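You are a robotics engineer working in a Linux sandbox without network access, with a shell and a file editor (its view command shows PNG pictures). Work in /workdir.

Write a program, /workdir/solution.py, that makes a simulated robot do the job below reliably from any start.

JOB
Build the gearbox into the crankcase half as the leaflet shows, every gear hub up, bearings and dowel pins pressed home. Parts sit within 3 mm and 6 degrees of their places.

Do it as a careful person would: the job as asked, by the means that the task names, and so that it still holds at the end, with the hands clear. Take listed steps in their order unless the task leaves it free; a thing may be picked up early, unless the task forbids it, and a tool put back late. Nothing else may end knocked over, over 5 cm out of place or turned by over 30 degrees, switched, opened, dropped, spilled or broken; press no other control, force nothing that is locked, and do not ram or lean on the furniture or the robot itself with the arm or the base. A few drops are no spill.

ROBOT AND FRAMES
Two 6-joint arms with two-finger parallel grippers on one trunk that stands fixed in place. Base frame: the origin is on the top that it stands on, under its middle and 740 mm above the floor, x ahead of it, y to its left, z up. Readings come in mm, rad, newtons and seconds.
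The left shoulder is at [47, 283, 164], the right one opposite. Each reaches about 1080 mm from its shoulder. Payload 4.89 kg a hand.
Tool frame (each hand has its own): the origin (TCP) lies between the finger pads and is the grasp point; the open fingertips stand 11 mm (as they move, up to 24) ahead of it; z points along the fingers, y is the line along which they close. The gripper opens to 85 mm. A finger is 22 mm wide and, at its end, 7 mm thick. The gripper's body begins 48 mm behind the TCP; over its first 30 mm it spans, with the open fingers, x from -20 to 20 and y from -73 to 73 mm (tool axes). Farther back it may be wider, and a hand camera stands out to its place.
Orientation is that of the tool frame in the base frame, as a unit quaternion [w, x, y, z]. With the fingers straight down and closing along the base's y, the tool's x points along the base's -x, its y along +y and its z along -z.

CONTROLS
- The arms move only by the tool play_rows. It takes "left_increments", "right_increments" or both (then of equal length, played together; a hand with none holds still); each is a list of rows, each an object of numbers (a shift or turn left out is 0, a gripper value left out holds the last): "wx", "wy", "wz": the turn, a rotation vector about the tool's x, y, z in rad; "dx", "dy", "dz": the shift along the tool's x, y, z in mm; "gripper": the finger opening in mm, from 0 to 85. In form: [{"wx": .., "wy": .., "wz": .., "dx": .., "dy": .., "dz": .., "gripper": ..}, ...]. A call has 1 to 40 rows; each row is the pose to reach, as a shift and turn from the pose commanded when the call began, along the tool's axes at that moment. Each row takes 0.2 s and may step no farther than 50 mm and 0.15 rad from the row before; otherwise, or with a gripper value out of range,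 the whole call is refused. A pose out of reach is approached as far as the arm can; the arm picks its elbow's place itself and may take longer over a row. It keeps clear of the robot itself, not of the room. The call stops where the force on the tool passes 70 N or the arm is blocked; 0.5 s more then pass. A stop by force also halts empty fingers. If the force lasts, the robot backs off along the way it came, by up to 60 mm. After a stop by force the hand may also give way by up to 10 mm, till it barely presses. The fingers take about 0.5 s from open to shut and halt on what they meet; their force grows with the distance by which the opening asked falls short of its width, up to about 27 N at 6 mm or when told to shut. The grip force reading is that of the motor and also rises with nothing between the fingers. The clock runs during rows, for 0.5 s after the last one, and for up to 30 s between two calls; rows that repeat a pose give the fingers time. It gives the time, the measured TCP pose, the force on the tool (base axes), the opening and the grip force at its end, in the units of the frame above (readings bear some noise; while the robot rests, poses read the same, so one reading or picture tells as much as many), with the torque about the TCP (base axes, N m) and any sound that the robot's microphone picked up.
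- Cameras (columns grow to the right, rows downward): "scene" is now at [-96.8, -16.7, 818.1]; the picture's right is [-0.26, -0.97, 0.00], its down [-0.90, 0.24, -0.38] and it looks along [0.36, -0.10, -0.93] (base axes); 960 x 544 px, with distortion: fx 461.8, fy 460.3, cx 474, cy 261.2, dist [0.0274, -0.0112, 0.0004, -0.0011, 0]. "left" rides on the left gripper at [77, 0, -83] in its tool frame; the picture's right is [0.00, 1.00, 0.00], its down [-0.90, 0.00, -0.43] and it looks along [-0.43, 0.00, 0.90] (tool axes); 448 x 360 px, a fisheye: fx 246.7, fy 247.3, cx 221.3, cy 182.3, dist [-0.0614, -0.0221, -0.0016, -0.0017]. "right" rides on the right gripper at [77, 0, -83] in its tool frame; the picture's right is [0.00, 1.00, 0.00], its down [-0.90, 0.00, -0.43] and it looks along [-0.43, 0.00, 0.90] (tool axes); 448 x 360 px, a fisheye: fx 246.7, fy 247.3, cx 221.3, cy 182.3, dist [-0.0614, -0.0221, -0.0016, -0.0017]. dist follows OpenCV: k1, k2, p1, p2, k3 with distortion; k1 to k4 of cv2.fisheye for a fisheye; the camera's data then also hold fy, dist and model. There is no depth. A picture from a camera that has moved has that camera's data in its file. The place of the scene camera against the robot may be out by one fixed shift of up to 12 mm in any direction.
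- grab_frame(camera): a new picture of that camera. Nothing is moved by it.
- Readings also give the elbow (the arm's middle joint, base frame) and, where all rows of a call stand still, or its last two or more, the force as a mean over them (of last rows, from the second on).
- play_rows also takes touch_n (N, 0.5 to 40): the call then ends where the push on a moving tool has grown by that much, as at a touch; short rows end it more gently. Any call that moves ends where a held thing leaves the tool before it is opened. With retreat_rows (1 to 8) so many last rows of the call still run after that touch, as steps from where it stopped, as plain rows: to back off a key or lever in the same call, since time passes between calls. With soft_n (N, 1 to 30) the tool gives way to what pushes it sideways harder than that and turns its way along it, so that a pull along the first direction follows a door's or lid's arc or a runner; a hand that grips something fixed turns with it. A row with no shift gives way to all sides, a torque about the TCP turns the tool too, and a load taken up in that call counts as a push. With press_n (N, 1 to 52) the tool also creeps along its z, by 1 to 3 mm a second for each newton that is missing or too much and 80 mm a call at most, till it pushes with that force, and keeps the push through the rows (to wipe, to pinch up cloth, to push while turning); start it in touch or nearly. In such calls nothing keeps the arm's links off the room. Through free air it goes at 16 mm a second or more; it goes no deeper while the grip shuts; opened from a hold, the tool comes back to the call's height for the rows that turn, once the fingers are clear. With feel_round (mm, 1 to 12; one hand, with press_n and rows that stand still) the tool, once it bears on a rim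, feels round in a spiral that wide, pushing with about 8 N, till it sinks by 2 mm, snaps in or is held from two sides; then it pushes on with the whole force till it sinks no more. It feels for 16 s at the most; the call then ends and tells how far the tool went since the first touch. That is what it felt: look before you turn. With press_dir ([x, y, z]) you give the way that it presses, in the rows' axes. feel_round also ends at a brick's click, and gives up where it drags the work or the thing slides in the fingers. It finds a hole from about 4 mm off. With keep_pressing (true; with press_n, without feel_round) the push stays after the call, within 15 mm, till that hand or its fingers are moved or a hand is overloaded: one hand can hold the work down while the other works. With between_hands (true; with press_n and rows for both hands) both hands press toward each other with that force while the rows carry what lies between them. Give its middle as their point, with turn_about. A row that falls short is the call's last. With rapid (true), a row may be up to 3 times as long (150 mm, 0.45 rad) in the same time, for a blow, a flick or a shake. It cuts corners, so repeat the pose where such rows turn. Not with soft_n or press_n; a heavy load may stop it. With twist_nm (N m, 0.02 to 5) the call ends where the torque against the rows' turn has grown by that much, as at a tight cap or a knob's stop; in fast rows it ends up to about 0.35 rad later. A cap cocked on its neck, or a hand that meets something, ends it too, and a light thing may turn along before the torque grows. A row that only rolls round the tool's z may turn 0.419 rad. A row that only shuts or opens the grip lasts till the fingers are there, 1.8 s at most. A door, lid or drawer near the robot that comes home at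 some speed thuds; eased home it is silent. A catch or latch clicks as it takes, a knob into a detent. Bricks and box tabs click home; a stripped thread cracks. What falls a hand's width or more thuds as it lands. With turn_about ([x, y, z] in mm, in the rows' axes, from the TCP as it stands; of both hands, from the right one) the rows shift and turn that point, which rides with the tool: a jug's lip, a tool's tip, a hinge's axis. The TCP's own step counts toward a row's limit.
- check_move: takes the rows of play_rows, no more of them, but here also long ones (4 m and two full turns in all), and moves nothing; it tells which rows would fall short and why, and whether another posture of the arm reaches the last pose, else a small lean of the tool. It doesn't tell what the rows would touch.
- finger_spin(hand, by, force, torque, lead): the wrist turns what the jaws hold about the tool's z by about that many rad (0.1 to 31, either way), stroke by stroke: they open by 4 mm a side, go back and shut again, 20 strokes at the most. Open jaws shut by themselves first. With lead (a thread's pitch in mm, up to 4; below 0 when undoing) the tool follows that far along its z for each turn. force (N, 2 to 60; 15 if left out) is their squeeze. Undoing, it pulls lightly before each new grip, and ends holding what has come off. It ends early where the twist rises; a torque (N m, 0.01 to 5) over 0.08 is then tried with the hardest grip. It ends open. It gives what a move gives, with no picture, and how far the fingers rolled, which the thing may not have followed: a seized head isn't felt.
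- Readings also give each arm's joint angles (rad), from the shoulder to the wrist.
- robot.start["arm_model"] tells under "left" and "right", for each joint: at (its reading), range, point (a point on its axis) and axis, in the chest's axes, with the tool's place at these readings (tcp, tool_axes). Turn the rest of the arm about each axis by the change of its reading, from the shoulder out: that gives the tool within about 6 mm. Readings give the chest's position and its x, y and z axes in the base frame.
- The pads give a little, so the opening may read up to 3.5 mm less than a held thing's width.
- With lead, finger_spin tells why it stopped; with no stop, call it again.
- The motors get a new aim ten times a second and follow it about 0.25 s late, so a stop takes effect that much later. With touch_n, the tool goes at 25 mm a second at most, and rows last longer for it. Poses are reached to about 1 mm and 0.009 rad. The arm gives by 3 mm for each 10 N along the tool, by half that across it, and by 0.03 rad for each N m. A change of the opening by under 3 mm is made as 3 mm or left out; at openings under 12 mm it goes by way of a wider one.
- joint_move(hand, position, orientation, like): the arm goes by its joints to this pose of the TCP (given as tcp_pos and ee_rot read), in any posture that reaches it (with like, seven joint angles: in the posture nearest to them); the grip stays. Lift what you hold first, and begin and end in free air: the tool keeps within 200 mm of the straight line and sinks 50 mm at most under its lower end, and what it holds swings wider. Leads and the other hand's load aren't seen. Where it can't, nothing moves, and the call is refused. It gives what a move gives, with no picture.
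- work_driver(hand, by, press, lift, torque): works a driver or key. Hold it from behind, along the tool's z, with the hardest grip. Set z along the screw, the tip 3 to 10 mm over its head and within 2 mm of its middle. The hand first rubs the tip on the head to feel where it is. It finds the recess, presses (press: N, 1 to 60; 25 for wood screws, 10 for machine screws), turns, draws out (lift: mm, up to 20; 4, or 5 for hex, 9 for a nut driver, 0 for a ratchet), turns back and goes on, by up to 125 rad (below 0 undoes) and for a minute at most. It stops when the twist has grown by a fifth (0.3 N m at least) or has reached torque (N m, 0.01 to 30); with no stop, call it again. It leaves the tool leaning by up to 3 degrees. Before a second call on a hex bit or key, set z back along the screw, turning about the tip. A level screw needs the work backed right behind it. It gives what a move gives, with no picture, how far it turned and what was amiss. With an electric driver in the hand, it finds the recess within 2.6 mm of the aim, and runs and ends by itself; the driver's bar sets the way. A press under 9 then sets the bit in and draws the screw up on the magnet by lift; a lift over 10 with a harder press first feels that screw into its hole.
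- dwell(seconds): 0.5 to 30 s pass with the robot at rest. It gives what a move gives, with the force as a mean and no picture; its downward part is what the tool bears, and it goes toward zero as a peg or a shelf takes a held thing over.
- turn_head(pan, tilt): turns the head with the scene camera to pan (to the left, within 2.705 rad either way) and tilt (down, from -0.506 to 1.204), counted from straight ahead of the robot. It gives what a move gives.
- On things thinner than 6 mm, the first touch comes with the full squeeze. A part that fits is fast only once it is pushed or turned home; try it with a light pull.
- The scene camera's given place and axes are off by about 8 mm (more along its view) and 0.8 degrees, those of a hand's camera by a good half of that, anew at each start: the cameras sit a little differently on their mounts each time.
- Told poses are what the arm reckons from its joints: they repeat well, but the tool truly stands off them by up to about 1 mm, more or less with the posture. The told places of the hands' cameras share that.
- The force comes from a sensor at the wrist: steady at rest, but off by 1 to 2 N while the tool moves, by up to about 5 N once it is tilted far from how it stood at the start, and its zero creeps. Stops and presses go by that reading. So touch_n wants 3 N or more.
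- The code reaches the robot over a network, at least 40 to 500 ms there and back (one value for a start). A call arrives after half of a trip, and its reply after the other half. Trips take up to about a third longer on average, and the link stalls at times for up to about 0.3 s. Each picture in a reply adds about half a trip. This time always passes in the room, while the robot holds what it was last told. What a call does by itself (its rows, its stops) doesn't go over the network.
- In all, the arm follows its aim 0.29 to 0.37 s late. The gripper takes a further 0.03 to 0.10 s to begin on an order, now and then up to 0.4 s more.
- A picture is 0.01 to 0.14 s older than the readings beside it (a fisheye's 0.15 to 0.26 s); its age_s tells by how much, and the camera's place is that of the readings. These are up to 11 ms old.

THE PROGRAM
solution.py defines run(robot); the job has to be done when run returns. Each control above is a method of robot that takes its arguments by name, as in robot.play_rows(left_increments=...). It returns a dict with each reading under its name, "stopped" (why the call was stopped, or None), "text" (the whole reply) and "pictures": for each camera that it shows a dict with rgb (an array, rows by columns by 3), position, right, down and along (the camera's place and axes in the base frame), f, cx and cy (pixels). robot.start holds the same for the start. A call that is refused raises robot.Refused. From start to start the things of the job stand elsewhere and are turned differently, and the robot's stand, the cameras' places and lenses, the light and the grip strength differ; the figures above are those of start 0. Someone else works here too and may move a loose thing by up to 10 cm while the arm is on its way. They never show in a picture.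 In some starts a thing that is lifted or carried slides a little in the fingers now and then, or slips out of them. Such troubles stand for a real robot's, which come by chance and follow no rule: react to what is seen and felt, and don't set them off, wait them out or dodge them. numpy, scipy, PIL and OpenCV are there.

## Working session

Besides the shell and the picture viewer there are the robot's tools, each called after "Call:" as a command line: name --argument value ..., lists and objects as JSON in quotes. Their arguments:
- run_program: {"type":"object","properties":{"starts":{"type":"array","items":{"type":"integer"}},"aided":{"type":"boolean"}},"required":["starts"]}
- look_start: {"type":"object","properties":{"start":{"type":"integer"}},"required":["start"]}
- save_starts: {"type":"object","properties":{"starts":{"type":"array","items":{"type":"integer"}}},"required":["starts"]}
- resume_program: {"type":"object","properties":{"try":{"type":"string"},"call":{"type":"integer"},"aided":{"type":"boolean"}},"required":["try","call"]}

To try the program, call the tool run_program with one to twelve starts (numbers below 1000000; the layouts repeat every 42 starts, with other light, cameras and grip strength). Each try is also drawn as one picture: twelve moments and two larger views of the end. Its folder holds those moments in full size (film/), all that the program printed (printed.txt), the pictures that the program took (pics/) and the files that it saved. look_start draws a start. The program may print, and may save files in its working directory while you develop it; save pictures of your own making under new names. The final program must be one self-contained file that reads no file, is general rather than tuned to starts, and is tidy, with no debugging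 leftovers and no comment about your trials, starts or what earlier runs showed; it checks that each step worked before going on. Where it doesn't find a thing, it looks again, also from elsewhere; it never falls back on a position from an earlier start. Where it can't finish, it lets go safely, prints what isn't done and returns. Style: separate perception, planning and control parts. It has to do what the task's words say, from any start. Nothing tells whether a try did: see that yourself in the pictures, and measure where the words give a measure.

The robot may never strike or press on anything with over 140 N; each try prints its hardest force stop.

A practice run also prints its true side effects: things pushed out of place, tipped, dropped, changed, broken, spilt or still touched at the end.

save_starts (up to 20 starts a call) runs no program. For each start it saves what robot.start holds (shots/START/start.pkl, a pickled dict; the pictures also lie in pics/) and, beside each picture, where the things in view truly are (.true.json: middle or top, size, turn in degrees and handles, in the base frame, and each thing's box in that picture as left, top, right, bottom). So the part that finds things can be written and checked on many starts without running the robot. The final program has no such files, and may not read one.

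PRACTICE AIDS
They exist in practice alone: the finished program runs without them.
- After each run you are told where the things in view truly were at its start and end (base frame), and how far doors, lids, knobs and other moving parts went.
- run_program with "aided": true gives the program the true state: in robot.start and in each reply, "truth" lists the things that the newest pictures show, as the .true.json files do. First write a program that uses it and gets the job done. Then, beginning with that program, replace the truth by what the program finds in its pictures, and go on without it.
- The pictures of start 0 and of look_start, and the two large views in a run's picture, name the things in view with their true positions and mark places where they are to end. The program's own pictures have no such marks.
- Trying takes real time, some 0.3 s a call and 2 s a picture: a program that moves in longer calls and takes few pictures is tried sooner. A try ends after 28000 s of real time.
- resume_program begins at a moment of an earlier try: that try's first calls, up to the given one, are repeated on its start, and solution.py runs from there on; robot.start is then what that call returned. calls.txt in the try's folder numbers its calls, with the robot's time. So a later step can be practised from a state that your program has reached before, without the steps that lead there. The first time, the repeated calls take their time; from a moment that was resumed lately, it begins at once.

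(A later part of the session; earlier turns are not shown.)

Call:
run_program --starts '[2,6,10,15]' --aided true

```text
start 2: the program ran to its end; ended at 394 s after 198 calls; force stops 0; side effects: none; picture: runs/018_start2/film.png
truly, at the start (base frame, mm): smallest black gear middle [401.0, 206.0, 9.0], turned 156.0 degrees; largest silver gear middle [472.0, -209.0, 9.0], turned -114.0 degrees; small black gear middle [247.0, 569.0, 9.0], turned -33.0 degrees; large silver gear middle [333.0, -270.0, 9.0], turned 128.0 degrees; large black gear middle [485.0, 516.0, 9.0], turned -52.0 degrees; small silver gear middle [349.0, -137.0, 9.0], turned 7.0 degrees; largest black gear middle [204.0, 417.0, 9.0], turned 132.0 degrees; smallest silver gear middle [227.0, -209.0, 9.0], turned 127.0 degrees; wide shift fork middle [181.0, -118.0, 8.0], turned 148.0 degrees; narrow shift fork middle [120.0, 192.0, 8.0], turned 138.0 degrees; shift drum middle [386.0, 93.0, 16.0], turned -89.0 degrees; small ball bearing middle [416.0, 422.0, 5.0], turned 178.0 degrees; large ball bearing middle [184.0, -6.0, 6.0], turned 33.0 degrees; dowel pin middle [332.0, 402.0, 5.0], turned -120.0 degrees; dowel pin middle [173.0, 267.0, 5.0], turned -55.0 degrees; gearbox leaflet middle [597.0, 166.0, 133.0], turned -90.0 degrees
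truly, at the end (base frame, mm): smallest black gear middle [255.0, 184.0, 35.0], turned -79.0 degrees; largest silver gear middle [255.0, 132.0, 35.0], turned -43.0 degrees; small black gear middle [247.0, 569.0, 9.0], turned -33.0 degrees; large silver gear middle [333.0, -270.0, 9.0], turned 128.0 degrees; large black gear middle [485.0, 516.0, 9.0], turned -52.0 degrees; small silver gear middle [349.0, -137.0, 9.0], turned 7.0 degrees; largest black gear middle [204.0, 417.0, 9.0], turned 132.0 degrees; smallest silver gear middle [227.0, -209.0, 9.0], turned 127.0 degrees; wide shift fork middle [181.0, -118.0, 8.0], turned 148.0 degrees; narrow shift fork middle [120.0, 192.0, 8.0], turned 138.0 degrees; shift drum middle [386.0, 93.0, 16.0], turned -89.0 degrees; small ball bearing middle [416.0, 422.0, 5.0], turned 178.0 degrees; large ball bearing middle [184.0, -6.0, 6.0], turned 33.0 degrees; dowel pin middle [332.0, 402.0, 5.0], turned -120.0 degrees; dowel pin middle [173.0, 267.0, 5.0], turned -55.0 degrees

start 6: the program ran to its end; ended at 1092 s after 592 calls; force stops 0; side effects: none; picture: runs/018_start6/film.png
truly, at the start (base frame, mm): smallest black gear middle [302.0, 176.0, 9.0], turned -105.0 degrees; largest silver gear middle [359.0, -348.0, 9.0], turned -30.0 degrees; small black gear middle [133.0, 314.0, 9.0], turned -138.0 degrees; large silver gear middle [168.0, -181.0, 9.0], turned -78.0 degrees; large black gear middle [108.0, 98.0, 9.0], turned 17.0 degrees; small silver gear middle [194.0, -368.0, 9.0], turned 150.0 degrees; largest black gear middle [382.0, 324.0, 9.0], turned 139.0 degrees; smallest silver gear middle [332.0, -22.0, 9.0], turned -76.0 degrees; wide shift fork middle [48.0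, -173.0, 8.0], turned -157.0 degrees; narrow shift fork middle [368.0, 60.0, 8.0], turned -27.0 degrees; shift drum middle [255.0, -188.0, 35.0], turned -90.0 degrees; small ball bearing middle [290.0, 257.0, 5.0], turned -138.0 degrees; large ball bearing middle [323.0, -252.0, 6.0], turned 106.0 degrees; dowel pin middle [450.0, 219.0, 5.0], turned -160.0 degrees; dowel pin middle [239.0, 249.0, 5.0], turned 6.0 degrees; gearbox leaflet middle [540.0, -33.0, 133.0], turned -87.0 degrees
truly, at the end (base frame, mm):

start 10: the program ran to its end; ended at 1174 s after 505 calls; force stops 0; side effects: none; picture: runs/018_start10/film.png
truly, at the start (base frame, mm): smallest black gear middle [150.0, 174.0, 9.0], turned -172.0 degrees; largest silver gear middle [236.0, -464.0, 9.0], turned 180.0 degrees; small black gear middle [482.0, 133.0, 9.0], turned -112.0 degrees; large silver gear middle [37.0, -283.0, 9.0], turned -27.0 degrees; large black gear middle [38.0, -135.0, 9.0], turned 49.0 degrees; small silver gear middle [254.0, -366.0, 9.0], turned -9.0 degrees; largest black gear middle [303.0, 154.0, 9.0], turned -173.0 degrees; smallest silver gear middle [337.0, -473.0, 9.0], turned -8.0 degrees; wide shift fork middle [347.0, -286.0, 8.0], turned 19.0 degrees; narrow shift fork middle [384.0, -183.0, 8.0], turned -110.0 degrees; shift drum middle [266.0, 16.0, 35.0], turned -45.0 degrees; small ball bearing middle [340.0, -94.0, 5.0], turned -138.0 degrees; large ball bearing middle [469.0, -484.0, 6.0], turned -18.0 degrees; dowel pin middle [392.0, -92.0, 5.0], turned -39.0 degrees; dowel pin middle [41.0, -208.0, 5.0], turned 95.0 degrees; gearbox leaflet middle [529.0, -205.0, 133.0], turned -91.0 degrees
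truly, at the end (base frame, mm): smallest black gear middle [205.0, -166.0, 35.0], turned -46.0 degrees; largest silver gear middle [205.0, -218.0, 35.0], turned -97.0 degrees; small black gear middle [205.0, -165.0, 52.0], turned -52.0 degrees; large silver gear middle [205.0, -218.0, 52.0], turned 44.0 degrees; large black gear middle [205.0, -166.0, 69.0], turned 50.0 degrees; small silver gear middle [205.0, -218.0, 69.0], turned -130.0 degrees; largest black gear middle [205.0, -166.0, 86.0], turned -173.0 degrees; smallest silver gear middle [205.0, -218.0, 86.0], turned 51.0 degrees; wide shift fork middle [230.0, -204.0, 61.0], turned -150.0 degrees; narrow shift fork middle [231.0, -180.0, 78.0], turned 150.0 degrees; shift drum middle [280.0, -192.0, 58.0], turned -80.0 degrees; small ball bearing middle [205.0, -166.0, 100.0], turned -138.0 degrees; large ball bearing middle [205.0, -218.0, 101.0], turned 120.0 degrees; dowel pin middle [205.0, -109.0, 50.0], turned 112.0 degrees; dowel pin middle [41.0, -208.0, 5.0], turned 95.0 degrees

start 15: the program ran to its end; ended at 874 s after 439 calls; force stops 0; side effects: none; picture: runs/018_start15/film.png
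truly, at the start (base frame, mm): smallest black gear middle [349.0, 47.0, 9.0], turned 97.0 degrees; largest silver gear middle [399.0, -143.0, 9.0], turned 106.0 degrees; small black gear middle [124.0, 205.0, 9.0], turned 97.0 degrees; large silver gear middle [277.0, -68.0, 9.0], turned 168.0 degrees; large black gear middle [179.0, 519.0, 9.0], turned -37.0 degrees; small silver gear middle [218.0, -167.0, 9.0], turned -18.0 degrees; largest black gear middle [379.0, 443.0, 9.0], turned -122.0 degrees; smallest silver gear middle [95.0, -18.0, 9.0], turned -79.0 degrees; wide shift fork middle [446.0, 81.0, 8.0], turned -82.0 degrees; narrow shift fork middle [428.0, 220.0, 8.0], turned -26.0 degrees; shift drum middle [438.0, 388.0, 16.0], turned -179.0 degrees; small ball bearing middle [215.0, 313.0, 5.0], turned -123.0 degrees; large ball bearing middle [380.0, -20.0, 6.0], turned -165.0 degrees; dowel pin middle [145.0, 353.0, 5.0], turned 129.0 degrees; dowel pin middle [423.0, 145.0, 5.0], turned -159.0 degrees; gearbox leaflet middle [589.0, 164.0, 133.0], turned -90.0 degrees
truly, at the end (base frame, mm): largest silver gear middle [255.0, 132.0, 35.0], turned 174.0 degrees; small black gear middle [255.0, 184.0, 52.0], turned 157.0 degrees; large silver gear middle [255.0, 132.0, 52.0], turned -124.0 degrees; large black gear middle [255.0, 184.0, 69.0], turned 162.0 degrees; small silver gear middle [255.0, 132.0, 69.0], turned 43.0 degrees; largest black gear middle [255.0, 184.0, 86.0], turned -122.0 degrees; smallest silver gear middle [255.0, 131.0, 86.0], turned 161.0 degrees; wide shift fork middle [280.0, 146.0, 61.0], turned -151.0 degrees; narrow shift fork middle [281.0, 170.0, 78.0], turned 150.0 degrees; shift drum middle [59.0, 166.0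, 16.0], turned -170.0 degrees; small ball bearing middle [215.0, 313.0, 5.0], turned -123.0 degrees; large ball bearing middle [380.0, -20.0, 6.0], turned -165.0 degrees; dowel pin middle [145.0, 353.0, 5.0], turned 129.0 degrees; dowel pin middle [423.0, 145.0, 5.0], turned -159.0 degrees
```

```bash
cd /workdir; for s in 2 6; do echo == $s; grep -v "^      \[.*[0-9]  *$\|^      \[.*pic\|TOUCH *$\|^dumped" runs/018_start$s/log.txt | cut -c1-330; done
```

```text
== 2
   case [246.5 146.3   0. ] 0 leaflet [488.7 157.8   0. ] 220.0
   cal left 5 [-0.2  5.6 -5.6 -0.3 -0.2  0. ] [254.9 156.8   0. ]
   cal right 5 [ 2.7  4.4 -1.8  0.1  0.1 -0.2] [254.  158.3   0. ]
   look_at [245.6 573.6   0. ]
   look_at [ 336.6 -269.3    0. ]
   look_at [474.2 512.8   0. ]
   look_at [ 230.5 -209.9    0. ]
   look_at [330.2 403.6   0. ]
   stock 16 XSbl:0.93/1.0/1 XLbl:0.92/1.2/1 smbl:0.90/1.5/1 labl:0.87/1.5/2 lasi:0.85/1.2/1 XLsi:0.83/1.2/1 dopiL:0.81/1.0/1 XSsi:0.79/0.9/1 wobl:0.75/1.3 wish:0.50/1.0/2 dopiL:0.74/1.1/1 nash:0.48/1.3/3 smsi:0.73/2.0/4 smba:0.56/1.1/2 laba:0.54/1.2/1 shdrL:0.51/1.0/2
   survey cpu 41
smallest black gear: left fit cost 6.6 at [400.1 206.6   8.5] drop 10.3 tilt 0 cpu 1 t 115.3
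   found 0.89 [-0.1  0.9  0.5] False grasp z 26.1 n 16
   inhand [-0.3  0.6  0.3] 0 0.0
   lowered in 5 calls
   proud -0.3 [-0.6 -0.4  0.9]
largest silver gear: left fit cost 4.1 at [ 471.9 -208.     8.5] drop 10.3 tilt 0 cpu 1 t 162.7
   found 0.84 [0.2 1.  0.5] False grasp z 33.7 n 15
   inhand [-0.3 -0.1  0. ] 0 0.0
   lowered in 5 calls
   proud 0.1 [-0.8  0.6  0.9]
small black gear: left fit cost 1.3 at [246.8 567.8   8.5] drop 0.0 tilt 0 cpu 0 t 209.2
   found 0.91 [-0.5  0.6  0.5] False grasp z 34.3 n 14
      [101] l n6t3 [248.0, 568.4, 39.0] F [0.9, -0.6, 0.8] w 26.4 t 223.1  !!SHORT 
the left arm fell short; trying again
small black gear: left fit cost 1.1 at [247.5 568.4   8.5] drop 0.0 tilt 0 cpu 0 t 226.0
   found 0.92 [-0.2  0.3  0.5] False grasp z 34.3 n 14
      [110] l n6t4 [247.1, 568.6, 42.5] F [-0.1, -0.7, 0.1] w 32.5 t 235.1  !!SHORT 
the left arm fell short; trying again
small black gear: left fit cost 1.1 at [247.2 568.7   8.5] drop 0.0 tilt 0 cpu 0 t 236.9
   found 0.9 [0.1 0.4 0.5] False grasp z 34.3 n 14
the fingers met something beside the small black gear; trying again
small black gear: left fit cost 1.2 at [246.9 568.6   8.5] drop 0.0 tilt 0 cpu 0 t 247.9
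   found 0.92 [0.  0.6 0.5] False grasp z 34.3 n 14
the fingers met something beside the small black gear; trying again
small black gear: left fit cost 1.2 at [247.  568.4   8.5] drop 0.0 tilt 0 cpu 0 t 258.8
   found 0.93 [0.3 0.9 0.5] False grasp z 34.3 n 14
the fingers met something beside the small black gear; trying again
small black gear: left SHIFT cost 1.3 at [246.7 568.1   8.5] drop 0.0 tilt 0 cpu 2 t 270.5
   found 0.93 [0.5 1.  0.5] False grasp z 34.3 n 14
      [142] l n6t4 [246.7, 568.4, 42.1] F [0.7, 0.1, 0.5] w 32.5 t 282.6  !!SHORT 
the left arm fell short; trying again
small black gear: left SHIFT cost 1.4 at [246.5 568.    8.5] drop 0.0 tilt 0 cpu 2 t 284.4
   found 0.93 [0.1 0.8 0.5] False grasp z 34.3 n 14
the fingers met something beside the small black gear; trying again
small black gear: left SHIFT cost 1.3 at [246.9 568.2   8.5] drop 0.0 tilt 0 cpu 3 t 298.0
   found 0.9 [-0.1  0.9  0.5] False grasp z 34.3 n 14
the fingers met something beside the small black gear; trying again
small black gear: left SHIFT cost 1.3 at [247.1 568.1   8.5] drop 0.0 tilt 0 cpu 1 t 316.2
   found 0.91 [0.1 1.2 0.5] False grasp z 34.3 n 14
the fingers met something beside the small black gear; trying again
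small black gear: left SHIFT cost 1.3 at [246.9 567.8   8.5] drop 0.0 tilt 0 cpu 3 t 335.2
   found 0.9 [-0.3  0.7  0.5] False grasp z 34.3 n 14
the fingers met something beside the small black gear; trying again
small black gear: left SHIFT cost 1.2 at [247.3 568.3   8.5] drop 0.0 tilt 0 cpu 3 t 352.2
   found 0.92 [-0.2  0.8  0.5] False grasp z 34.3 n 14
the fingers met something beside the small black gear; trying again
small black gear: left SHIFT cost 1.2 at [247.2 568.2   8.5] drop 0.0 tilt 0 cpu 3 t 367.9
   found 0.9 [-0.5  1.1  0.5] False grasp z 34.3 n 14
      [193] l n6t3 [247.9, 568.3, 38.6] F [-0.4, 0.0, 0.8] w 26.4 t 381.9  !!SHORT 
the left arm fell short; trying again
Stopped: the small black gear could not be fitted.
Not done: small black gear, large silver gear, wide shift fork, large black gear, small silver gear, narrow shift fork, largest black gear, smallest silver gear, shift drum, small ball bearing, large ball bearing, dowel pin, dowel pin
VERDICT ['smbl:[ -7.  384.5 -42.5] 0 -33.0', 'lasi:[  79.  -402.   -42.5] 0 128.0', 'wish:[ -98.2 -264.4  -53. ] 0 148.0', 'labl:[231.  331.5 -59.5] 0 -52.0', 'smsi:[  95.  -269.   -59.5] 0 7.0', 'nash:[-159.1   21.8  -70. ] 0 138.0', 'XLbl:[-50.  232.5 -76.5] 0 132.0', 'XSsi:[ -27.  -341.   -76.5] 0 127.0', 'shdr:[ 56.4 -65.3 -
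== 6
   case [211.7  -4.8   0. ] 0 leaflet [454.1 -53.9   0. ] 220.0
   cal left 5 [-0.5  1.   5.  -0.6  0.4 -0.4] [204.7   7.    0. ]
   cal right 5 [ 4.   0.5  0.5 -0.1  0.2 -0.1] [203.1   7.7   0. ]
   look_at [376.5 325.1   0. ]
   look_at [ 196.  -373.6    0. ]
   look_at [ 336.8 -218.3    0. ]
   stock 16 nash:0.67/0.9/1 XLbl:0.92/0.9/1 labl:0.90/1.1/2 wish:0.62/1.7/3 smbl:0.86/1.6/3 XLsi:0.86/1.2/0 XSbl:0.85/1.1/2 smsi:0.83/1.4/2 dopiL:0.82/1.1/2 lasi:0.81/1.3/3 wobl:0.75/1.3 dopiL:0.75/1.7/4 XSsi:0.73/0.8/1 laba:0.73/0.9/1 shdr:0.63/0.9/2 smba:0.48/1.6/3
   survey cpu 39
smallest black gear: left fit cost 6.6 at [302.8 177.4   8.5] drop 10.3 tilt 0 cpu 1 t 105.1
   found 0.88 [-0.4  2.3  0.5] False grasp z 26.1 n 16
   inhand [ 0.2  0.1 -0.3] 0 0.0
   lowered in 7 calls
   proud -0.9 [-0.2  0.3  1.1]
largest silver gear: right fit cost 4.1 at [ 359.5 -348.2    8.5] drop 10.3 tilt 0 cpu 1 t 154.4
   found 0.83 [ 0.6 -0.1  0.5] False grasp z 33.7 n 14
   inhand [1.2 0.3 0.4] 0 0.0
   lowered in 5 calls
   proud -0.2 [-0.3 -0.1  1.1]
small black gear: right fit cost 4.1 at [135.3 312.4   8.5] drop 0.0 tilt 0 cpu 0 t 203.2
      [99] r n5 [133.8, 312.9, 94.6] F [0.5, 0.2, -0.7] w 40.3 t 216.7  !!SHORT 
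the right arm fell short; trying again
small black gear: right fit cost 6.7 at [131.2 313.9   8.5] drop 0.0 tilt 0 cpu 0 t 217.7
      [103] r n5 [131.2, 314.0, 96.6] F [0.0, 0.0, -0.6] w 40.3 t 224.5  !!SHORT 
the right arm fell short; trying again
small black gear: right SHIFT cost 5.3 at [131.3 313.1   8.5] drop 0.0 tilt 10 cpu 3 t 225.5
   found 0.93 [1.6 0.1 0.5] False grasp z 35.8 n 14
the right arm has no way there; trying again
small black gear: right fit cost 0.0 at [ 324.4 -151.3    8.2] drop 0.0 tilt 0 cpu 1 t 290.5
   found 0.92 [ 1.6 -0.3  0.5] False grasp z 34.0 n 14
   inhand [ 0.2 -0.9 -0.3] 0 0.0
   lowered in 8 calls
   proud -0.1 [-0.6 -0.3  0.7]
large silver gear: right fit cost 0.0 at [ 167.5 -184.3    8.5] drop 0.0 tilt 0 cpu 0 t 332.2
   found 0.84 [1.4 0.3 0.5] False grasp z 33.7 n 12
   inhand [ 0.4  0.9 -0.2] 0 0.0
   lowered in 5 calls
   proud 0.1 [-0.4  0.3  1.3]
wide shift fork: right fit cost 0.0 at [  45.5 -174.     8. ] drop 0.0 tilt 0 cpu 1 t 376.5
   found 0.68 [1.9 0.1 0. ] 0.5 grasp z 29.9 n 11
   inhand [1.8 0.4 0.1] 0 0
   lowered in 7 calls
   proud -2.0 [ 0.2 -0.6  0.9]
large black gear: right fit cost 0.0 at [108.6  98.3   8.5] drop 0.0 tilt 0 cpu 1 t 425.0
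   found 0.91 [1.3 0.3 0.5] False grasp z 34.3 n 10
   inhand [1.  0.7 0.4] 0 0.0
   lowered in 5 calls
   proud -0.4 [-0.5 -0.4  1. ]
small silver gear: right SHIFT cost 9.0 at [ 194.4 -369.4    8.5] drop 0.0 tilt 30 cpu 1 t 472.6
   found 0.87 [ 1.6 -0.2  0.5] False grasp z 36.1 n 9
small silver gear: right fit cost 0.0 at [ 386.1 -370.8    8.5] drop 0.0 tilt 0 cpu 1 t 508.9
   found 0.8 [ 1.7 -0.2  0.5] False grasp z 33.7 n 9
   inhand [ 0.2 -1.9  0.1] 0 0.0
   lowered in 5 calls
   proud 0.1 [0.4 0.2 1.4]
narrow shift fork: left fit cost 0.0 at [368.8  59.4   8. ] drop 0.0 tilt 0 cpu 1 t 557.2
   found 0.72 [-1.1  2.1  0. ] -0.2 grasp z 29.9 n 8
   inhand [ 1.4 -0.9 -0.3] 0 0
the narrow shift fork's jaws do not pass the hub; trying again
narrow shift fork: left fit cost 0.0 at [379.7 449.1   8. ] drop 0.0 tilt 0 cpu 1 t 678.2
   found 0.77 [-1.1  2.2  0. ] 0.1 grasp z 29.9 n 8
   inhand [ 1.  -1.7  0.4] 0 1
   lowered in 15 calls
   proud -2.1 [-0.5 -0.3  1.3]
largest black gear: left fit cost 0.0 at [381.9 322.5   8.5] drop 0.0 tilt 0 cpu 1 t 735.3
   found 0.89 [0.8 2.2 0.5] False grasp z 34.3 n 7
   inhand [ 0.4 -0.3  0.9] 0 0.0
   lowered in 7 calls
   proud -0.6 [-0.5 -0.2  1.3]
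smallest silver gear: right fit cost 0.0 at [329.9 -20.4   8.5] drop 0.0 tilt 0 cpu 1 t 783.7
   found 0.81 [ 1.2 -0.1  0.5] False grasp z 33.7 n 6
   inhand [-1.  -2.5 -1.5] 16 0.0
   lowered in 14 calls
   proud 0.3 [-0.2 -0.2  1.3]
   look_at [ 255.6 -189.4    0. ]
   stock 6 dopiL:0.82/1.0/1 dopiL:0.75/1.3/2 smba:0.74/0.7/2 laba:0.70/1.1/1 wobl:0.68/1.5 shdr:0.64/0.8/1
   survey cpu 3
shift drum: right fit cost 0.0 at [ 253.9 -187.4   35. ] drop 0.0 tilt 0 cpu 3 t 850.7
   found 0.67 [ 1.  -0.4  0. ] 39.5 grasp z 63.6 n 6
   inhand [ 1.3 -0.4 -0.1] 0 0.0
   lowered in 4 calls
   proud -0.3 [-0.1 -0.1  0.6]
small ball bearing: left fit cost 0.0 at [289.5 254.8   5. ] drop 0.0 tilt 0 cpu 1 t 884.0
   found 0.72 [0.4 2.1 0. ] False grasp z 26.1 n 5
   inhand [-0.1  0.3  0.4] 1 0.0
   lowered in 8 calls
   proud 0.9 [0.  0.3 0.9]
      [493] l n9 [204.7, 33.5, 129.0] F [-5.1, 2.4, 30.0] w 14.8 t 928.8  snap
      [495] l n4 [204.0, 34.5, 142.7] F [-0.4, -0.2, 0.2] w 17.6 t 931.5 !!STOP stopped in row 4 (left hand): the held thing left the tool; the commanded pose is now the measured one 
large ball bearing: right fit cost 0.0 at [ 323.1 -251.4    6. ] drop 0.0 tilt 0 cpu 0 t 932.5
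   found 0.8 [ 1.1 -0.2  0. ] False grasp z 25.2 n 4
   inhand [ 1.   1.2 -0. ] 0 0.0
   lowered in 5 calls
   proud 1.4 [-0.4 -0.3  0.7]
      [521] r n9 [204.4, -19.1, 131.1] F [-3.6, -10.3, 29.0] w 23.8 t 973.5  snap
      [523] r n4 [203.9, -18.7, 142.7] F [0.7, -0.5, -0.7] w 23.0 t 976.9 !!STOP stopped in row 4 (right hand): the held thing left the tool; the commanded pose is now the measured one 
dowel pin: left fit cost 2.9 at [238.4 246.8   5. ] drop 0.0 tilt 45 cpu 1 t 978.0
   found 0.91 [ 0.6  1.8 -0. ] 1.5 grasp z 26.3 n 3
   inhand [ 0.6  0.2 -1.9] 179 0.0
   lowered in 8 calls
   proud 0.6 [-0.1 -0.2  1.2]
      [556] l n9 [204.9, 90.1, 83.5] F [-5.9, 5.8, 32.9] w 0.0 t 1029.5  snap
dowel pin: right fit cost 3.3 at [454.3 217.5   5. ] drop 0.0 tilt 45 cpu 1 t 1032.3
   found 0.92 [ 2.7 -0.8 -0. ] 0.1 grasp z 26.3 n 2
   inhand [ 1.6 -0.2 -1.1] 176 0.0
   lowered in 5 calls
   proud 0.9 [0.2 0.1 1.2]
      [587] r n9 [204.6, -83.1, 83.8] F [-2.8, -6.2, 30.8] w 0.0 t 1083.9  snap
The gearbox is built.
```

View /workdir/runs/018_start6/film.png

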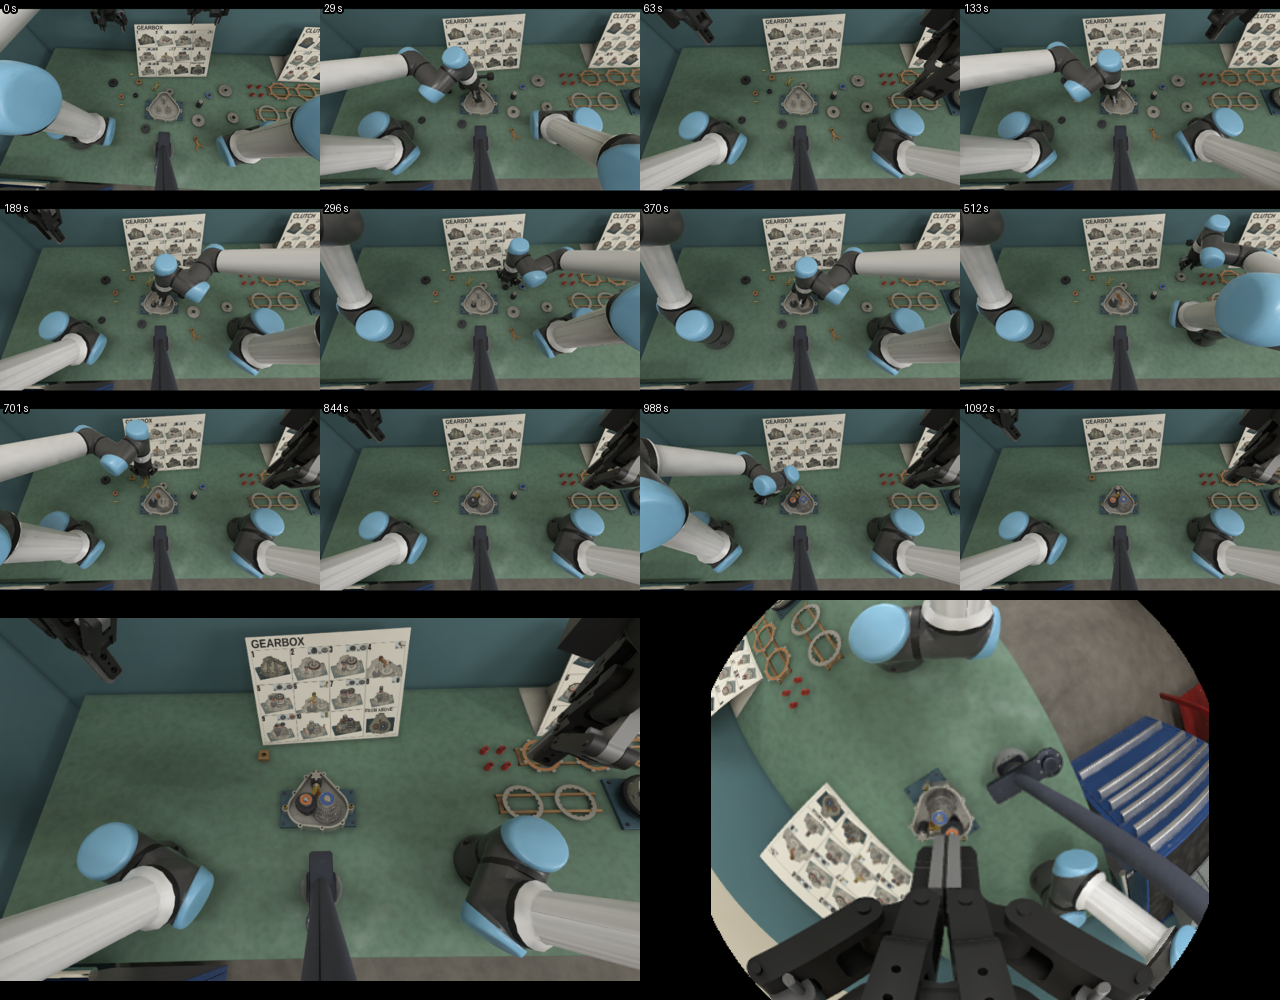

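```bash
cd /workdir && cat > lg.sh <<'E'
#!/bin/bash
grep -v "^      \[.*[0-9]  *$\|^      \[.*pic\|TOUCH *$\|^dumped" runs/$1/log.txt | cut -c1-${2:-260}
E
chmod +x lg.sh; for s in 10 15; do echo == $s; ./lg.sh 018_start$s; done
```

```text
== 10
   case [ 217.2 -189.6    0. ] 0 leaflet [ 447.2 -200.6    0. ] 220.0
   cal left 5 [ 0.5  0.5  0.4 -0.6 -0.1  0.3] [ 204.1 -192.7    0. ]
   cal right 5 [-4.3  1.4 -1.4 -0.2  0.4  0.2] [ 204.  -192.1    0. ]
   look_at [302.7 151.8   0. ]
   look_at [482.6 131.5   0. ]
   look_at [ 336.  -474.3    0. ]
   look_at [260.8  -0.2   0. ]
   look_at [-130.4  116.5    0. ]
   look_at [  23.9 -422.     0. ]
   look_at [ -76.1 -342.     0. ]
   stock 16 nash:0.69/1.2/1 wish:0.69/1.0/1 smbl:0.93/0.9/0 labl:0.91/1.2/1 XLbl:0.89/1.4/2 smsi:0.82/1.1/1 XSbl:0.82/1.4/1 XSsi:0.81/0.9/1 dopiL:0.78/1.2/2 XLsi:0.75/1.1/2 lasi:0.75/1.5/3 dopiL:0.73/1.3/2 laba:0.71/1.1/0 smba:0.61/1.1/1 wobl:0.49/1.5 shdr?L:0
   survey cpu 166
smallest black gear: right fit cost 6.6 at [149.1 174.8   8.5] drop 10.3 tilt 0 cpu 0 t 263.1
   found 0.89 [ 0.3 -0.1  0.5] False grasp z 26.1 n 16
   inhand [-0.3  0.4  0.5] 0 0.0
   lowered in 5 calls
   proud -0.2 [0.  0.5 1. ]
largest silver gear: right SHIFT cost 5.5 at [ 233.9 -464.     8.5] drop 0.0 tilt 10 cpu 1 t 318.4
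   found 0.82 [0.6 1.  0.5] False grasp z 35.3 n 15
      [86] r n6t4 [235.6, -464.7, 44.0] F [-1.7, -0.2, 0.3] w 40.1 t 339.4  !!SHORT 
the right arm fell short; trying again
largest silver gear: right SHIFT cost 5.6 at [ 235.4 -465.     8.5] drop 0.0 tilt 10 cpu 2 t 341.3
   found 0.8 [1.1 0.8 0.5] False grasp z 35.3 n 15
      [92] r n6t4 [234.9, -464.9, 46.3] F [-0.9, -0.4, 0.8] w 40.1 t 350.7  !!SHORT 
the right arm fell short; trying again
largest silver gear: right SHIFT cost 6.0 at [ 234.9 -464.8    8.5] drop 0.0 tilt 20 cpu 3 t 352.5
   found 0.79 [1.2 0.4 0.5] False grasp z 36.1 n 15
largest silver gear: right fit cost 4.1 at [ 364.2 -592.     8.5] drop 10.3 tilt 0 cpu 0 t 389.1
   found 0.82 [1.5 0.5 0.5] False grasp z 33.7 n 15
   inhand [-0.1  1.   0.4] 0 0.0
   lowered in 5 calls
   proud -0.2 [ 0.3 -0.1  0.8]
small black gear: right fit cost 3.0 at [482.1 132.6   8.5] drop 0.0 tilt 0 cpu 0 t 433.0
   found 0.9 [ 0.9 -0.1  0.5] False grasp z 34.3 n 14
   inhand [0.5 0.6 0.7] 0 0.0
   lowered in 4 calls
   proud -0.2 [ 0.5 -0.1  1.4]
large silver gear: right SHIFT cost 9.0 at [  34.  -283.3    8.5] drop 0.0 tilt 30 cpu 1 t 477.9
   found 0.77 [ 0.7 -0.8  0.5] False grasp z 36.1 n 13
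large silver gear: right fit cost 0.0 at [203.9  27.9   8.5] drop 0.0 tilt 0 cpu 0 t 512.9
   stock 13 lasi:0.85/0.8/1 nash:0.69/1.2/1 dopiL:0.91/0.5/0 labl:0.91/1.2/1 wish:0.64/1.3/0 XLbl:0.89/1.0/1 XSsi:0.82/0.9/1 smsi:0.80/0.9/2 dopiL:0.78/1.5/2 laba:0.71/1.1/0 smba:0.61/1.1/1 shdrL:0.55/1.0/16!!! wobl:0.53/1.1
the large silver gear lies otherwise than thought; trying again
large silver gear: right fit cost 0.0 at [203.4  27.2   8.5] drop 0.0 tilt 0 cpu 0 t 515.8
   found 0.83 [ 0.9 -0.3  0.5] False grasp z 33.7 n 12
   inhand [-0.3  0.9 -0.1] 0 0.0
   lowered in 4 calls
   proud 0.1 [ 0.4 -0.2  1. ]
wide shift fork: right fit cost 0.0 at [ 346.8 -285.6    8. ] drop 0.0 tilt 0 cpu 0 t 560.1
   found 0.74 [0.6 0.4 0. ] 0.3 grasp z 29.9 n 11
   inhand [-0.9 -0.3 -0. ] 0 -1
   lowered in 7 calls
   proud -1.8 [-0.2 -0.2  1.2]
large black gear: right fit cost 0.0 at [  37.5 -134.4    8.5] drop 0.0 tilt 0 cpu 0 t 615.2
   found 0.91 [ 1.5 -0.   0.5] False grasp z 34.3 n 11
   inhand [-0.4  0.8  1.1] 0 0.0
   lowered in 4 calls
   proud 0.0 [-0.1  0.3  0.8]
small silver gear: right SHIFT cost 3.0 at [ 252.7 -365.     8.5] drop 0.0 tilt 10 cpu 1 t 659.6
   found 0.82 [0.9 1.1 0.5] False grasp z 35.3 n 10
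small silver gear: right fit cost 0.0 at [ 344.2 -592.     8.5] drop 0.0 tilt 0 cpu 0 t 697.2
   found 0.81 [1.1 1.1 0.5] False grasp z 33.7 n 10
   inhand [ 0.1 -0.2  0.3] 0 0.0
   lowered in 6 calls
   proud 0.2 [0.4 0.4 1.1]
narrow shift fork: right fit cost 0.0 at [ 383.5 -183.     8. ] drop 0.0 tilt 0 cpu 1 t 747.5
   found 0.79 [0.9 1.2 0. ] 0.1 grasp z 29.9 n 9
   inhand [ 0.7 -0.6  0.6] 1 0
   lowered in 6 calls
   proud -2.0 [0.2 0.5 1. ]
largest black gear: right fit cost 0.0 at [302.7 154.7   8.5] drop 0.0 tilt 0 cpu 0 t 801.5
   found 0.91 [ 1.3 -0.3  0.5] False grasp z 34.3 n 8
   inhand [ 1.1 -0.2  0.5] 0 0.0
   lowered in 4 calls
   proud 0.0 [-0.5 -0.2  1.2]
smallest silver gear: right fit cost 0.0 at [ 335.9 -472.6    8.5] drop 0.0 tilt 0 cpu 0 t 845.4
   found 0.82 [1.6 0.2 0.5] False grasp z 33.7 n 7
   inhand [0.3 1.2 0.2] 0 0.0
   lowered in 4 calls
   proud 0.3 [ 0.  -0.6  0.9]
shift drum: right fit cost 0.6 at [275.9 -34.9  16. ] drop 0.0 tilt 45 cpu 1 t 885.8
   stock 5 dopiL:0.92/0.6/1 dopiL:0.88/0.6/1 smba:0.77/0.7/0 wobl:0.71/0.8 laba:0.67/1.4/1
the shift drum is not where it was; trying again
   look_at [264.6  13.5   0. ]
   stock 6 dopiL:0.88/0.6/1 dopiL:0.72/1.3/2 wobl:0.71/0.8 laba:0.67/1.4/1 smba:0.59/1.2/1 shdr:0.49/0.8/2
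   survey cpu 2
shift drum: right fit cost 0.0 at [264.9  14.9  35. ] drop 0.0 tilt 0 cpu 2 t 905.4
   found 0.57 [1.  0.5 0. ] -80.7 grasp z 63.6 n 6
   inhand [ 0.5 -0.1 -0.1] 0 0.0
   lowered in 4 calls
   proud -0.2 [ 0.5 -0.3  1. ]
small ball bearing: right fit cost 0.0 at [339.4 -94.3   5. ] drop 0.0 tilt 0 cpu 0 t 946.2
   found 0.7 [0.7 0.1 0. ] False grasp z 26.1 n 5
   inhand [ 0.5 -0.   0.3] 0 0.0
   lowered in 5 calls
   proud 1.3 [0.4 0.7 1. ]
      [430] r n9 [204.3, -165.4, 129.5] F [-8.0, -3.8, 33.0] w 14.8 t 985.4  snap
      [432] r n4 [203.5, -166.6, 142.5] F [-1.4, -1.0, 0.6] w 18.4 t 988.1 !!STOP stopped in row 4 (right hand): the held thing left the tool; the commanded pose is now the measured one 
large ball bearing: right fit cost 0.0 at [ 470.  -484.5    6. ] drop 0.0 tilt 0 cpu 0 t 989.3
   found 0.79 [0.1 0.3 0. ] False grasp z 25.2 n 4
   inhand [ 0.2 -0.8 -0.1] 0 0.0
   lowered in 6 calls
   proud 1.3 [0.3 0.3 1.5]
      [457] r n9 [206.3, -217.8, 131.4] F [-6.6, -7.6, 33.9] w 20.3 t 1035.2  snap
      [460] r n4 [204.5, -218.2, 143.5] F [-1.7, -0.6, 0.7] w 22.4 t 1038.8 !!STOP stopped in row 4 (right hand): the held thing left the tool; the commanded pose is now the measured one 
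dowel pin: right fit cost 7.0 at [391.4 -92.2   5. ] drop 0.0 tilt 35 cpu 0 t 1040.0
   found 0.88 [ 1.3  1.1 -0. ] 0.5 grasp z 27.6 n 3
   inhand [-0.8  1.1 -1. ] 178 0.0
   lowered in 14 calls
   proud 0.9 [-0.3 -0.2  1.1]
      [498] r n9 [204.4, -108.7, 83.6] F [-7.0, -3.7, 34.2] w 0.0 t 1103.9  snap
   stock 2 dopiL:0.88/0.6/1 wobl:0.73/0.7
   survey cpu 0
Stopped: the dowel pin is out of reach.
Not done: dowel pin
VERDICT ['dopi:[  1.  174.5   0. ] 180 112.0']
== 15
   case [246.4 164.7   0. ] 0 leaflet [485.5 176.1   0. ] 220.0
   cal left 5 [-1.3 -0.6 -3.6 -0.3  0.7 -0.1] [254.3 158.3   0. ]
   cal right 5 [ 1.2 -0.2  1.5 -0.6  0.4 -0.3] [255.2 158.7   0. ]
   look_at [180.6 524.4   0. ]
   look_at [ 399.1 -142.9    0. ]
   look_at [145.5 355.9   0. ]
   look_at [-84.3 528.8   0. ]
   stock 16 wish:0.71/1.2/1 nash:0.67/1.3/1 labl:0.91/1.3/2 XSbl:0.90/1.0/2 XLbl:0.86/1.8/2 dopiL:0.83/1.0/1 lasi:0.83/1.3/1 XLsi:0.83/0.9/1 smbl:0.79/1.2/2 smsi:0.79/2.0/7 wobl:0.78/1.3 XSsi:0.76/1.6/1 dopiL:0.75/1.0/1 laba:0.71/1.1/2 smba:0.64/1.0/1 shdr?L:0
   survey cpu 34
smallest black gear: left fit cost 6.6 at [349.2  48.5   8.5] drop 10.3 tilt 0 cpu 1 t 105.2
   found 0.87 [ 0.8 -0.8  0.5] False grasp z 26.1 n 16
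   inhand [-0.9  1.6  0.4] 0 0.0
   lowered in 7 calls
   proud -0.5 [-0.1  0.5  0.2]
largest silver gear: left fit cost 4.1 at [ 399.2 -141.9    8.5] drop 10.3 tilt 0 cpu 1 t 159.8
   found 0.83 [ 1.5 -0.1  0.5] False grasp z 33.7 n 15
   inhand [ 0.1  1.4 -0.5] 0 0.0
   lowered in 5 calls
   proud 0.0 [0.4 0.  1.3]
small black gear: right fit cost 0.0 at [124.8 206.3   8.5] drop 0.0 tilt 0 cpu 0 t 204.0
   found 0.91 [-0.6 -0.2  0.5] False grasp z 34.3 n 14
   inhand [-0.8  0.2  0.8] 0 0.0
   lowered in 4 calls
   proud -0.7 [-0.4  0.3  1.4]
large silver gear: left fit cost 0.0 at [275.6 -67.    8.5] drop 0.0 tilt 0 cpu 1 t 250.2
   found 0.84 [ 0.7 -0.5  0.5] False grasp z 33.7 n 13
   inhand [-0.1  1.4  0. ] 0 0.0
   lowered in 5 calls
   proud 0.0 [0.6 0.6 0.6]
wide shift fork: left fit cost 0.0 at [447.   80.8   8. ] drop 0.0 tilt 0 cpu 1 t 295.6
   found 0.73 [ 0.6 -0.4  0. ] 0.0 grasp z 29.9 n 12
   inhand [-0.4 -0.7 -0.2] 0 1
   lowered in 13 calls
   proud -1.4 [0.  0.1 1.2]
large black gear: left SHIFT cost 7.2 at [177.6 520.    8.5] drop 0.0 tilt 20 cpu 1 t 349.6
   found 0.91 [ 0.8 -1.3  0.5] False grasp z 36.6 n 11
large black gear: left fit cost 0.0 at [356.8 578.3   8.5] drop 0.0 tilt 0 cpu 0 t 401.0
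   found 0.94 [ 0.9 -0.9  0.5] False grasp z 34.3 n 11
   inhand [ 0.2  0.7 -0.1] 0 0.0
   lowered in 5 calls
   proud -0.1 [0.2 0.4 0.4]
small silver gear: left fit cost 0.0 at [ 217.2 -167.9    8.5] drop 0.0 tilt 0 cpu 1 t 444.4
   found 0.84 [ 0.8 -0.1  0.5] False grasp z 33.7 n 10
   inhand [ 0.7  1.1 -0.1] 0 0.0
   lowered in 4 calls
   proud 0.1 [-0.3  0.1  1.4]
narrow shift fork: left fit cost 0.0 at [427.7 221.    8. ] drop 0.0 tilt 0 cpu 2 t 483.7
   found 0.73 [-0.1 -0.9  0. ] -0.4 grasp z 29.9 n 9
   inhand [-0.6  0.4 -0.1] 0 -1
   lowered in 13 calls
   proud -1.8 [0.1 0.1 1.3]
largest black gear: left fit cost 0.0 at [378.6 444.5   8.5] drop 0.0 tilt 0 cpu 0 t 539.2
   found 0.87 [ 0.9 -0.2  0.5] False grasp z 34.3 n 8
   inhand [-0.1 -0.6  0.1] 0 0.0
   lowered in 5 calls
   proud 0.0 [ 0.  -0.2  1.2]
smallest silver gear: left SHIFT cost 3.7 at [ 93.4 -16.4   8.5] drop 0.0 tilt 10 cpu 2 t 579.6
   found 0.83 [ 0.4 -0.8  0.5] False grasp z 35.3 n 7
smallest silver gear: left fit cost 0.0 at [174.3 -81.    8.5] drop 0.0 tilt 0 cpu 1 t 614.3
   found 0.85 [ 1.4 -0.4  0.5] False grasp z 33.7 n 7
   inhand [-0.6 -1.6  0.4] 0 0.0
   lowered in 5 calls
   proud 0.4 [0.2 0.2 0.9]
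shift drum: left fit cost 0.0 at [435.3 402.6  16. ] drop 0.0 tilt 45 cpu 1 t 656.4
   stock 6 shdr?L:0.45/0.7/2 dopiL:0.90/1.2/4 dopiL:0.77/0.7/1 laba:0.76/1.0/1 wobl:0.63/0.8 smba:0.63/1.1/2
the shift drum lies otherwise than thought; trying again
shift drum: left fit cost 3.6 at [436.8 389.5  16. ] drop 0.0 tilt 45 cpu 2 t 665.9
   stock 6 shdrL:0.54/0.8/2 dopiL:0.90/1.2/4 dopiL:0.77/0.7/1 laba:0.76/1.0/1 wobl:0.63/0.8 smba:0.63/1.1/2
the shift drum lies otherwise than thought; trying again
shift drum: left fit cost 0.0 at [436.4 388.7  16. ] drop 0.0 tilt 45 cpu 1 t 674.8
   stock 6 shdr?L:0.44/0.7/2 dopiL:0.90/1.2/4 dopiL:0.77/0.7/1 laba:0.76/1.0/1 smba:0.63/1.1/2 wobl:0.59/0.8
the shift drum lies otherwise than thought; trying again
shift drum: left fit cost 3.1 at [436.6 389.5  16. ] drop 0.0 tilt 45 cpu 2 t 689.1
   stock 6 shdrL:0.55/0.8/1 dopiL:0.90/1.2/4 dopiL:0.77/0.7/1 laba:0.76/1.0/1 smba:0.63/1.1/2 wobl:0.59/0.8
the shift drum lies otherwise than thought; trying again
shift drum: left fit cost 0.0 at [437.  388.2  16. ] drop 0.0 tilt 45 cpu 1 t 698.6
   found 0.52 [ 0.9 -1.1 -0. ] 0.2 grasp z 25.6 n 6
   inhand [-0.1 -0.3 -1. ] 0 0.0
   lowered in 5 calls
   proud -3.4 [ 12.1   3.9 -25.4]
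the shift drum is not in its place; trying again
   look_at [ -99.  -247.1    0. ]
      [406] r n13 [-42.4, -220.1, 207.0] F [-0.7, 0.1, -1.3] w 85.0 t 763.2 !!STOP stopped in row 12 (right hand): the arm was blocked (arm near the robot's body); the commanded pose is now the 
   stock 6 dopiL:0.90/1.2/4 dopiL:0.77/0.7/1 laba:0.76/1.0/1 smba:0.63/1.1/2 wobl:0.61/0.8 shdr?L:0.40/1.0/432!!!
   survey cpu 5
shift drum: left fit cost 2.2 at [ -99.7 -134.7   16. ] drop 0.0 tilt 45 cpu 6 t 765.1
      [411] l n18 [-92.7, -148.5, 92.7] F [0.4, -0.2, -1.3] w 49.9 t 779.8  thud
   stock 6 dopiL:0.90/1.2/4 dopiL:0.77/0.7/1 laba:0.76/1.0/1 smba:0.63/1.1/2 wobl:0.61/0.8 shdr?L:0.46/2.9/221!!!
the shift drum is not where it was; trying again
shift drum: right fit cost 9.6 at [-141.4  258.9   16. ] drop 0.0 tilt 35 cpu 1 t 779.8
   stock 6 dopiL:0.90/1.2/4 dopiL:0.77/0.7/1 laba:0.76/1.0/1 smba:0.63/1.1/2 wobl:0.61/0.8 shdrL:0.56/0.6/221!!!
the shift drum is not where it was; trying again
shift drum: right SHIFT cost 0.0 at [-103.9  316.    16. ] drop 0.0 tilt 0 cpu 3 t 801.9
   stock 6 shdr?L:0.41/0.8/231!!! dopiL:0.90/1.2/4 dopiL:0.77/0.7/1 laba:0.76/1.0/1 smba:0.63/1.1/2 wobl:0.61/0.8
the shift drum lies otherwise than thought; trying again
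shift drum: right fit cost 0.1 at [-97.5 336.3  16. ] drop 0.0 tilt 45 cpu 2 t 810.1
   stock 5 dopiL:0.90/1.2/4 dopiL:0.77/0.7/1 laba:0.76/1.0/1 smba:0.63/1.1/2 wobl:0.61/0.8
the shift drum is not where it was; trying again
   look_at [ -96.5 -241.6    0. ]
   stock 6 dopiL:0.90/1.2/4 dopiL:0.77/0.7/1 laba:0.76/1.0/1 smba:0.63/1.1/2 wobl:0.61/0.8 shdr?L:0.38/0.9/377!!!
   survey cpu 3
shift drum: left fit cost 3.0 at [-100.6 -175.7   16. ] drop 0.0 tilt 35 cpu 4 t 832.4
   stock 6 shdr?L:0.43/0.8/397!!! dopiL:0.90/1.2/4 dopiL:0.77/0.7/1 laba:0.76/1.0/1 smba:0.63/1.1/2 wobl:0.61/0.8
the shift drum lies otherwise than thought; trying again
shift drum: left fit cost 0.0 at [-116.8 -189.4   16. ] drop 0.0 tilt 45 cpu 1 t 851.5
   stock 6 dopiL:0.90/1.2/4 dopiL:0.77/0.7/1 laba:0.76/1.0/1 smba:0.63/1.1/2 wobl:0.61/0.8 shdr?L:0.42/1.2/270!!!
the shift drum is not where it was; trying again
   stock 6 dopiL:0.90/1.2/4 dopiL:0.77/0.7/1 laba:0.76/1.0/1 smba:0.63/1.1/2 wobl:0.61/0.8 shdr?L:0.42/1.2/270!!!
   survey cpu 1
Stopped: the shift drum is out of reach.
Not done: shift drum, small ball bearing, large ball bearing, dowel pin, dowel pin
VERDICT ['XSbl:unseen', 'shdr:[-271.8    7.6  -42. ] 90 -170.0', 'smba:[-40.3 128.1 -95. ] 0 -123.0', 'laba:[ 124.9 -152.4  -95. ] 0 -165.0', 'dopi:[-110.5  111.2  -45. ] 90 129.0', 'dopi:[168.2  77.7 -45. ] 90 -159.0']
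```

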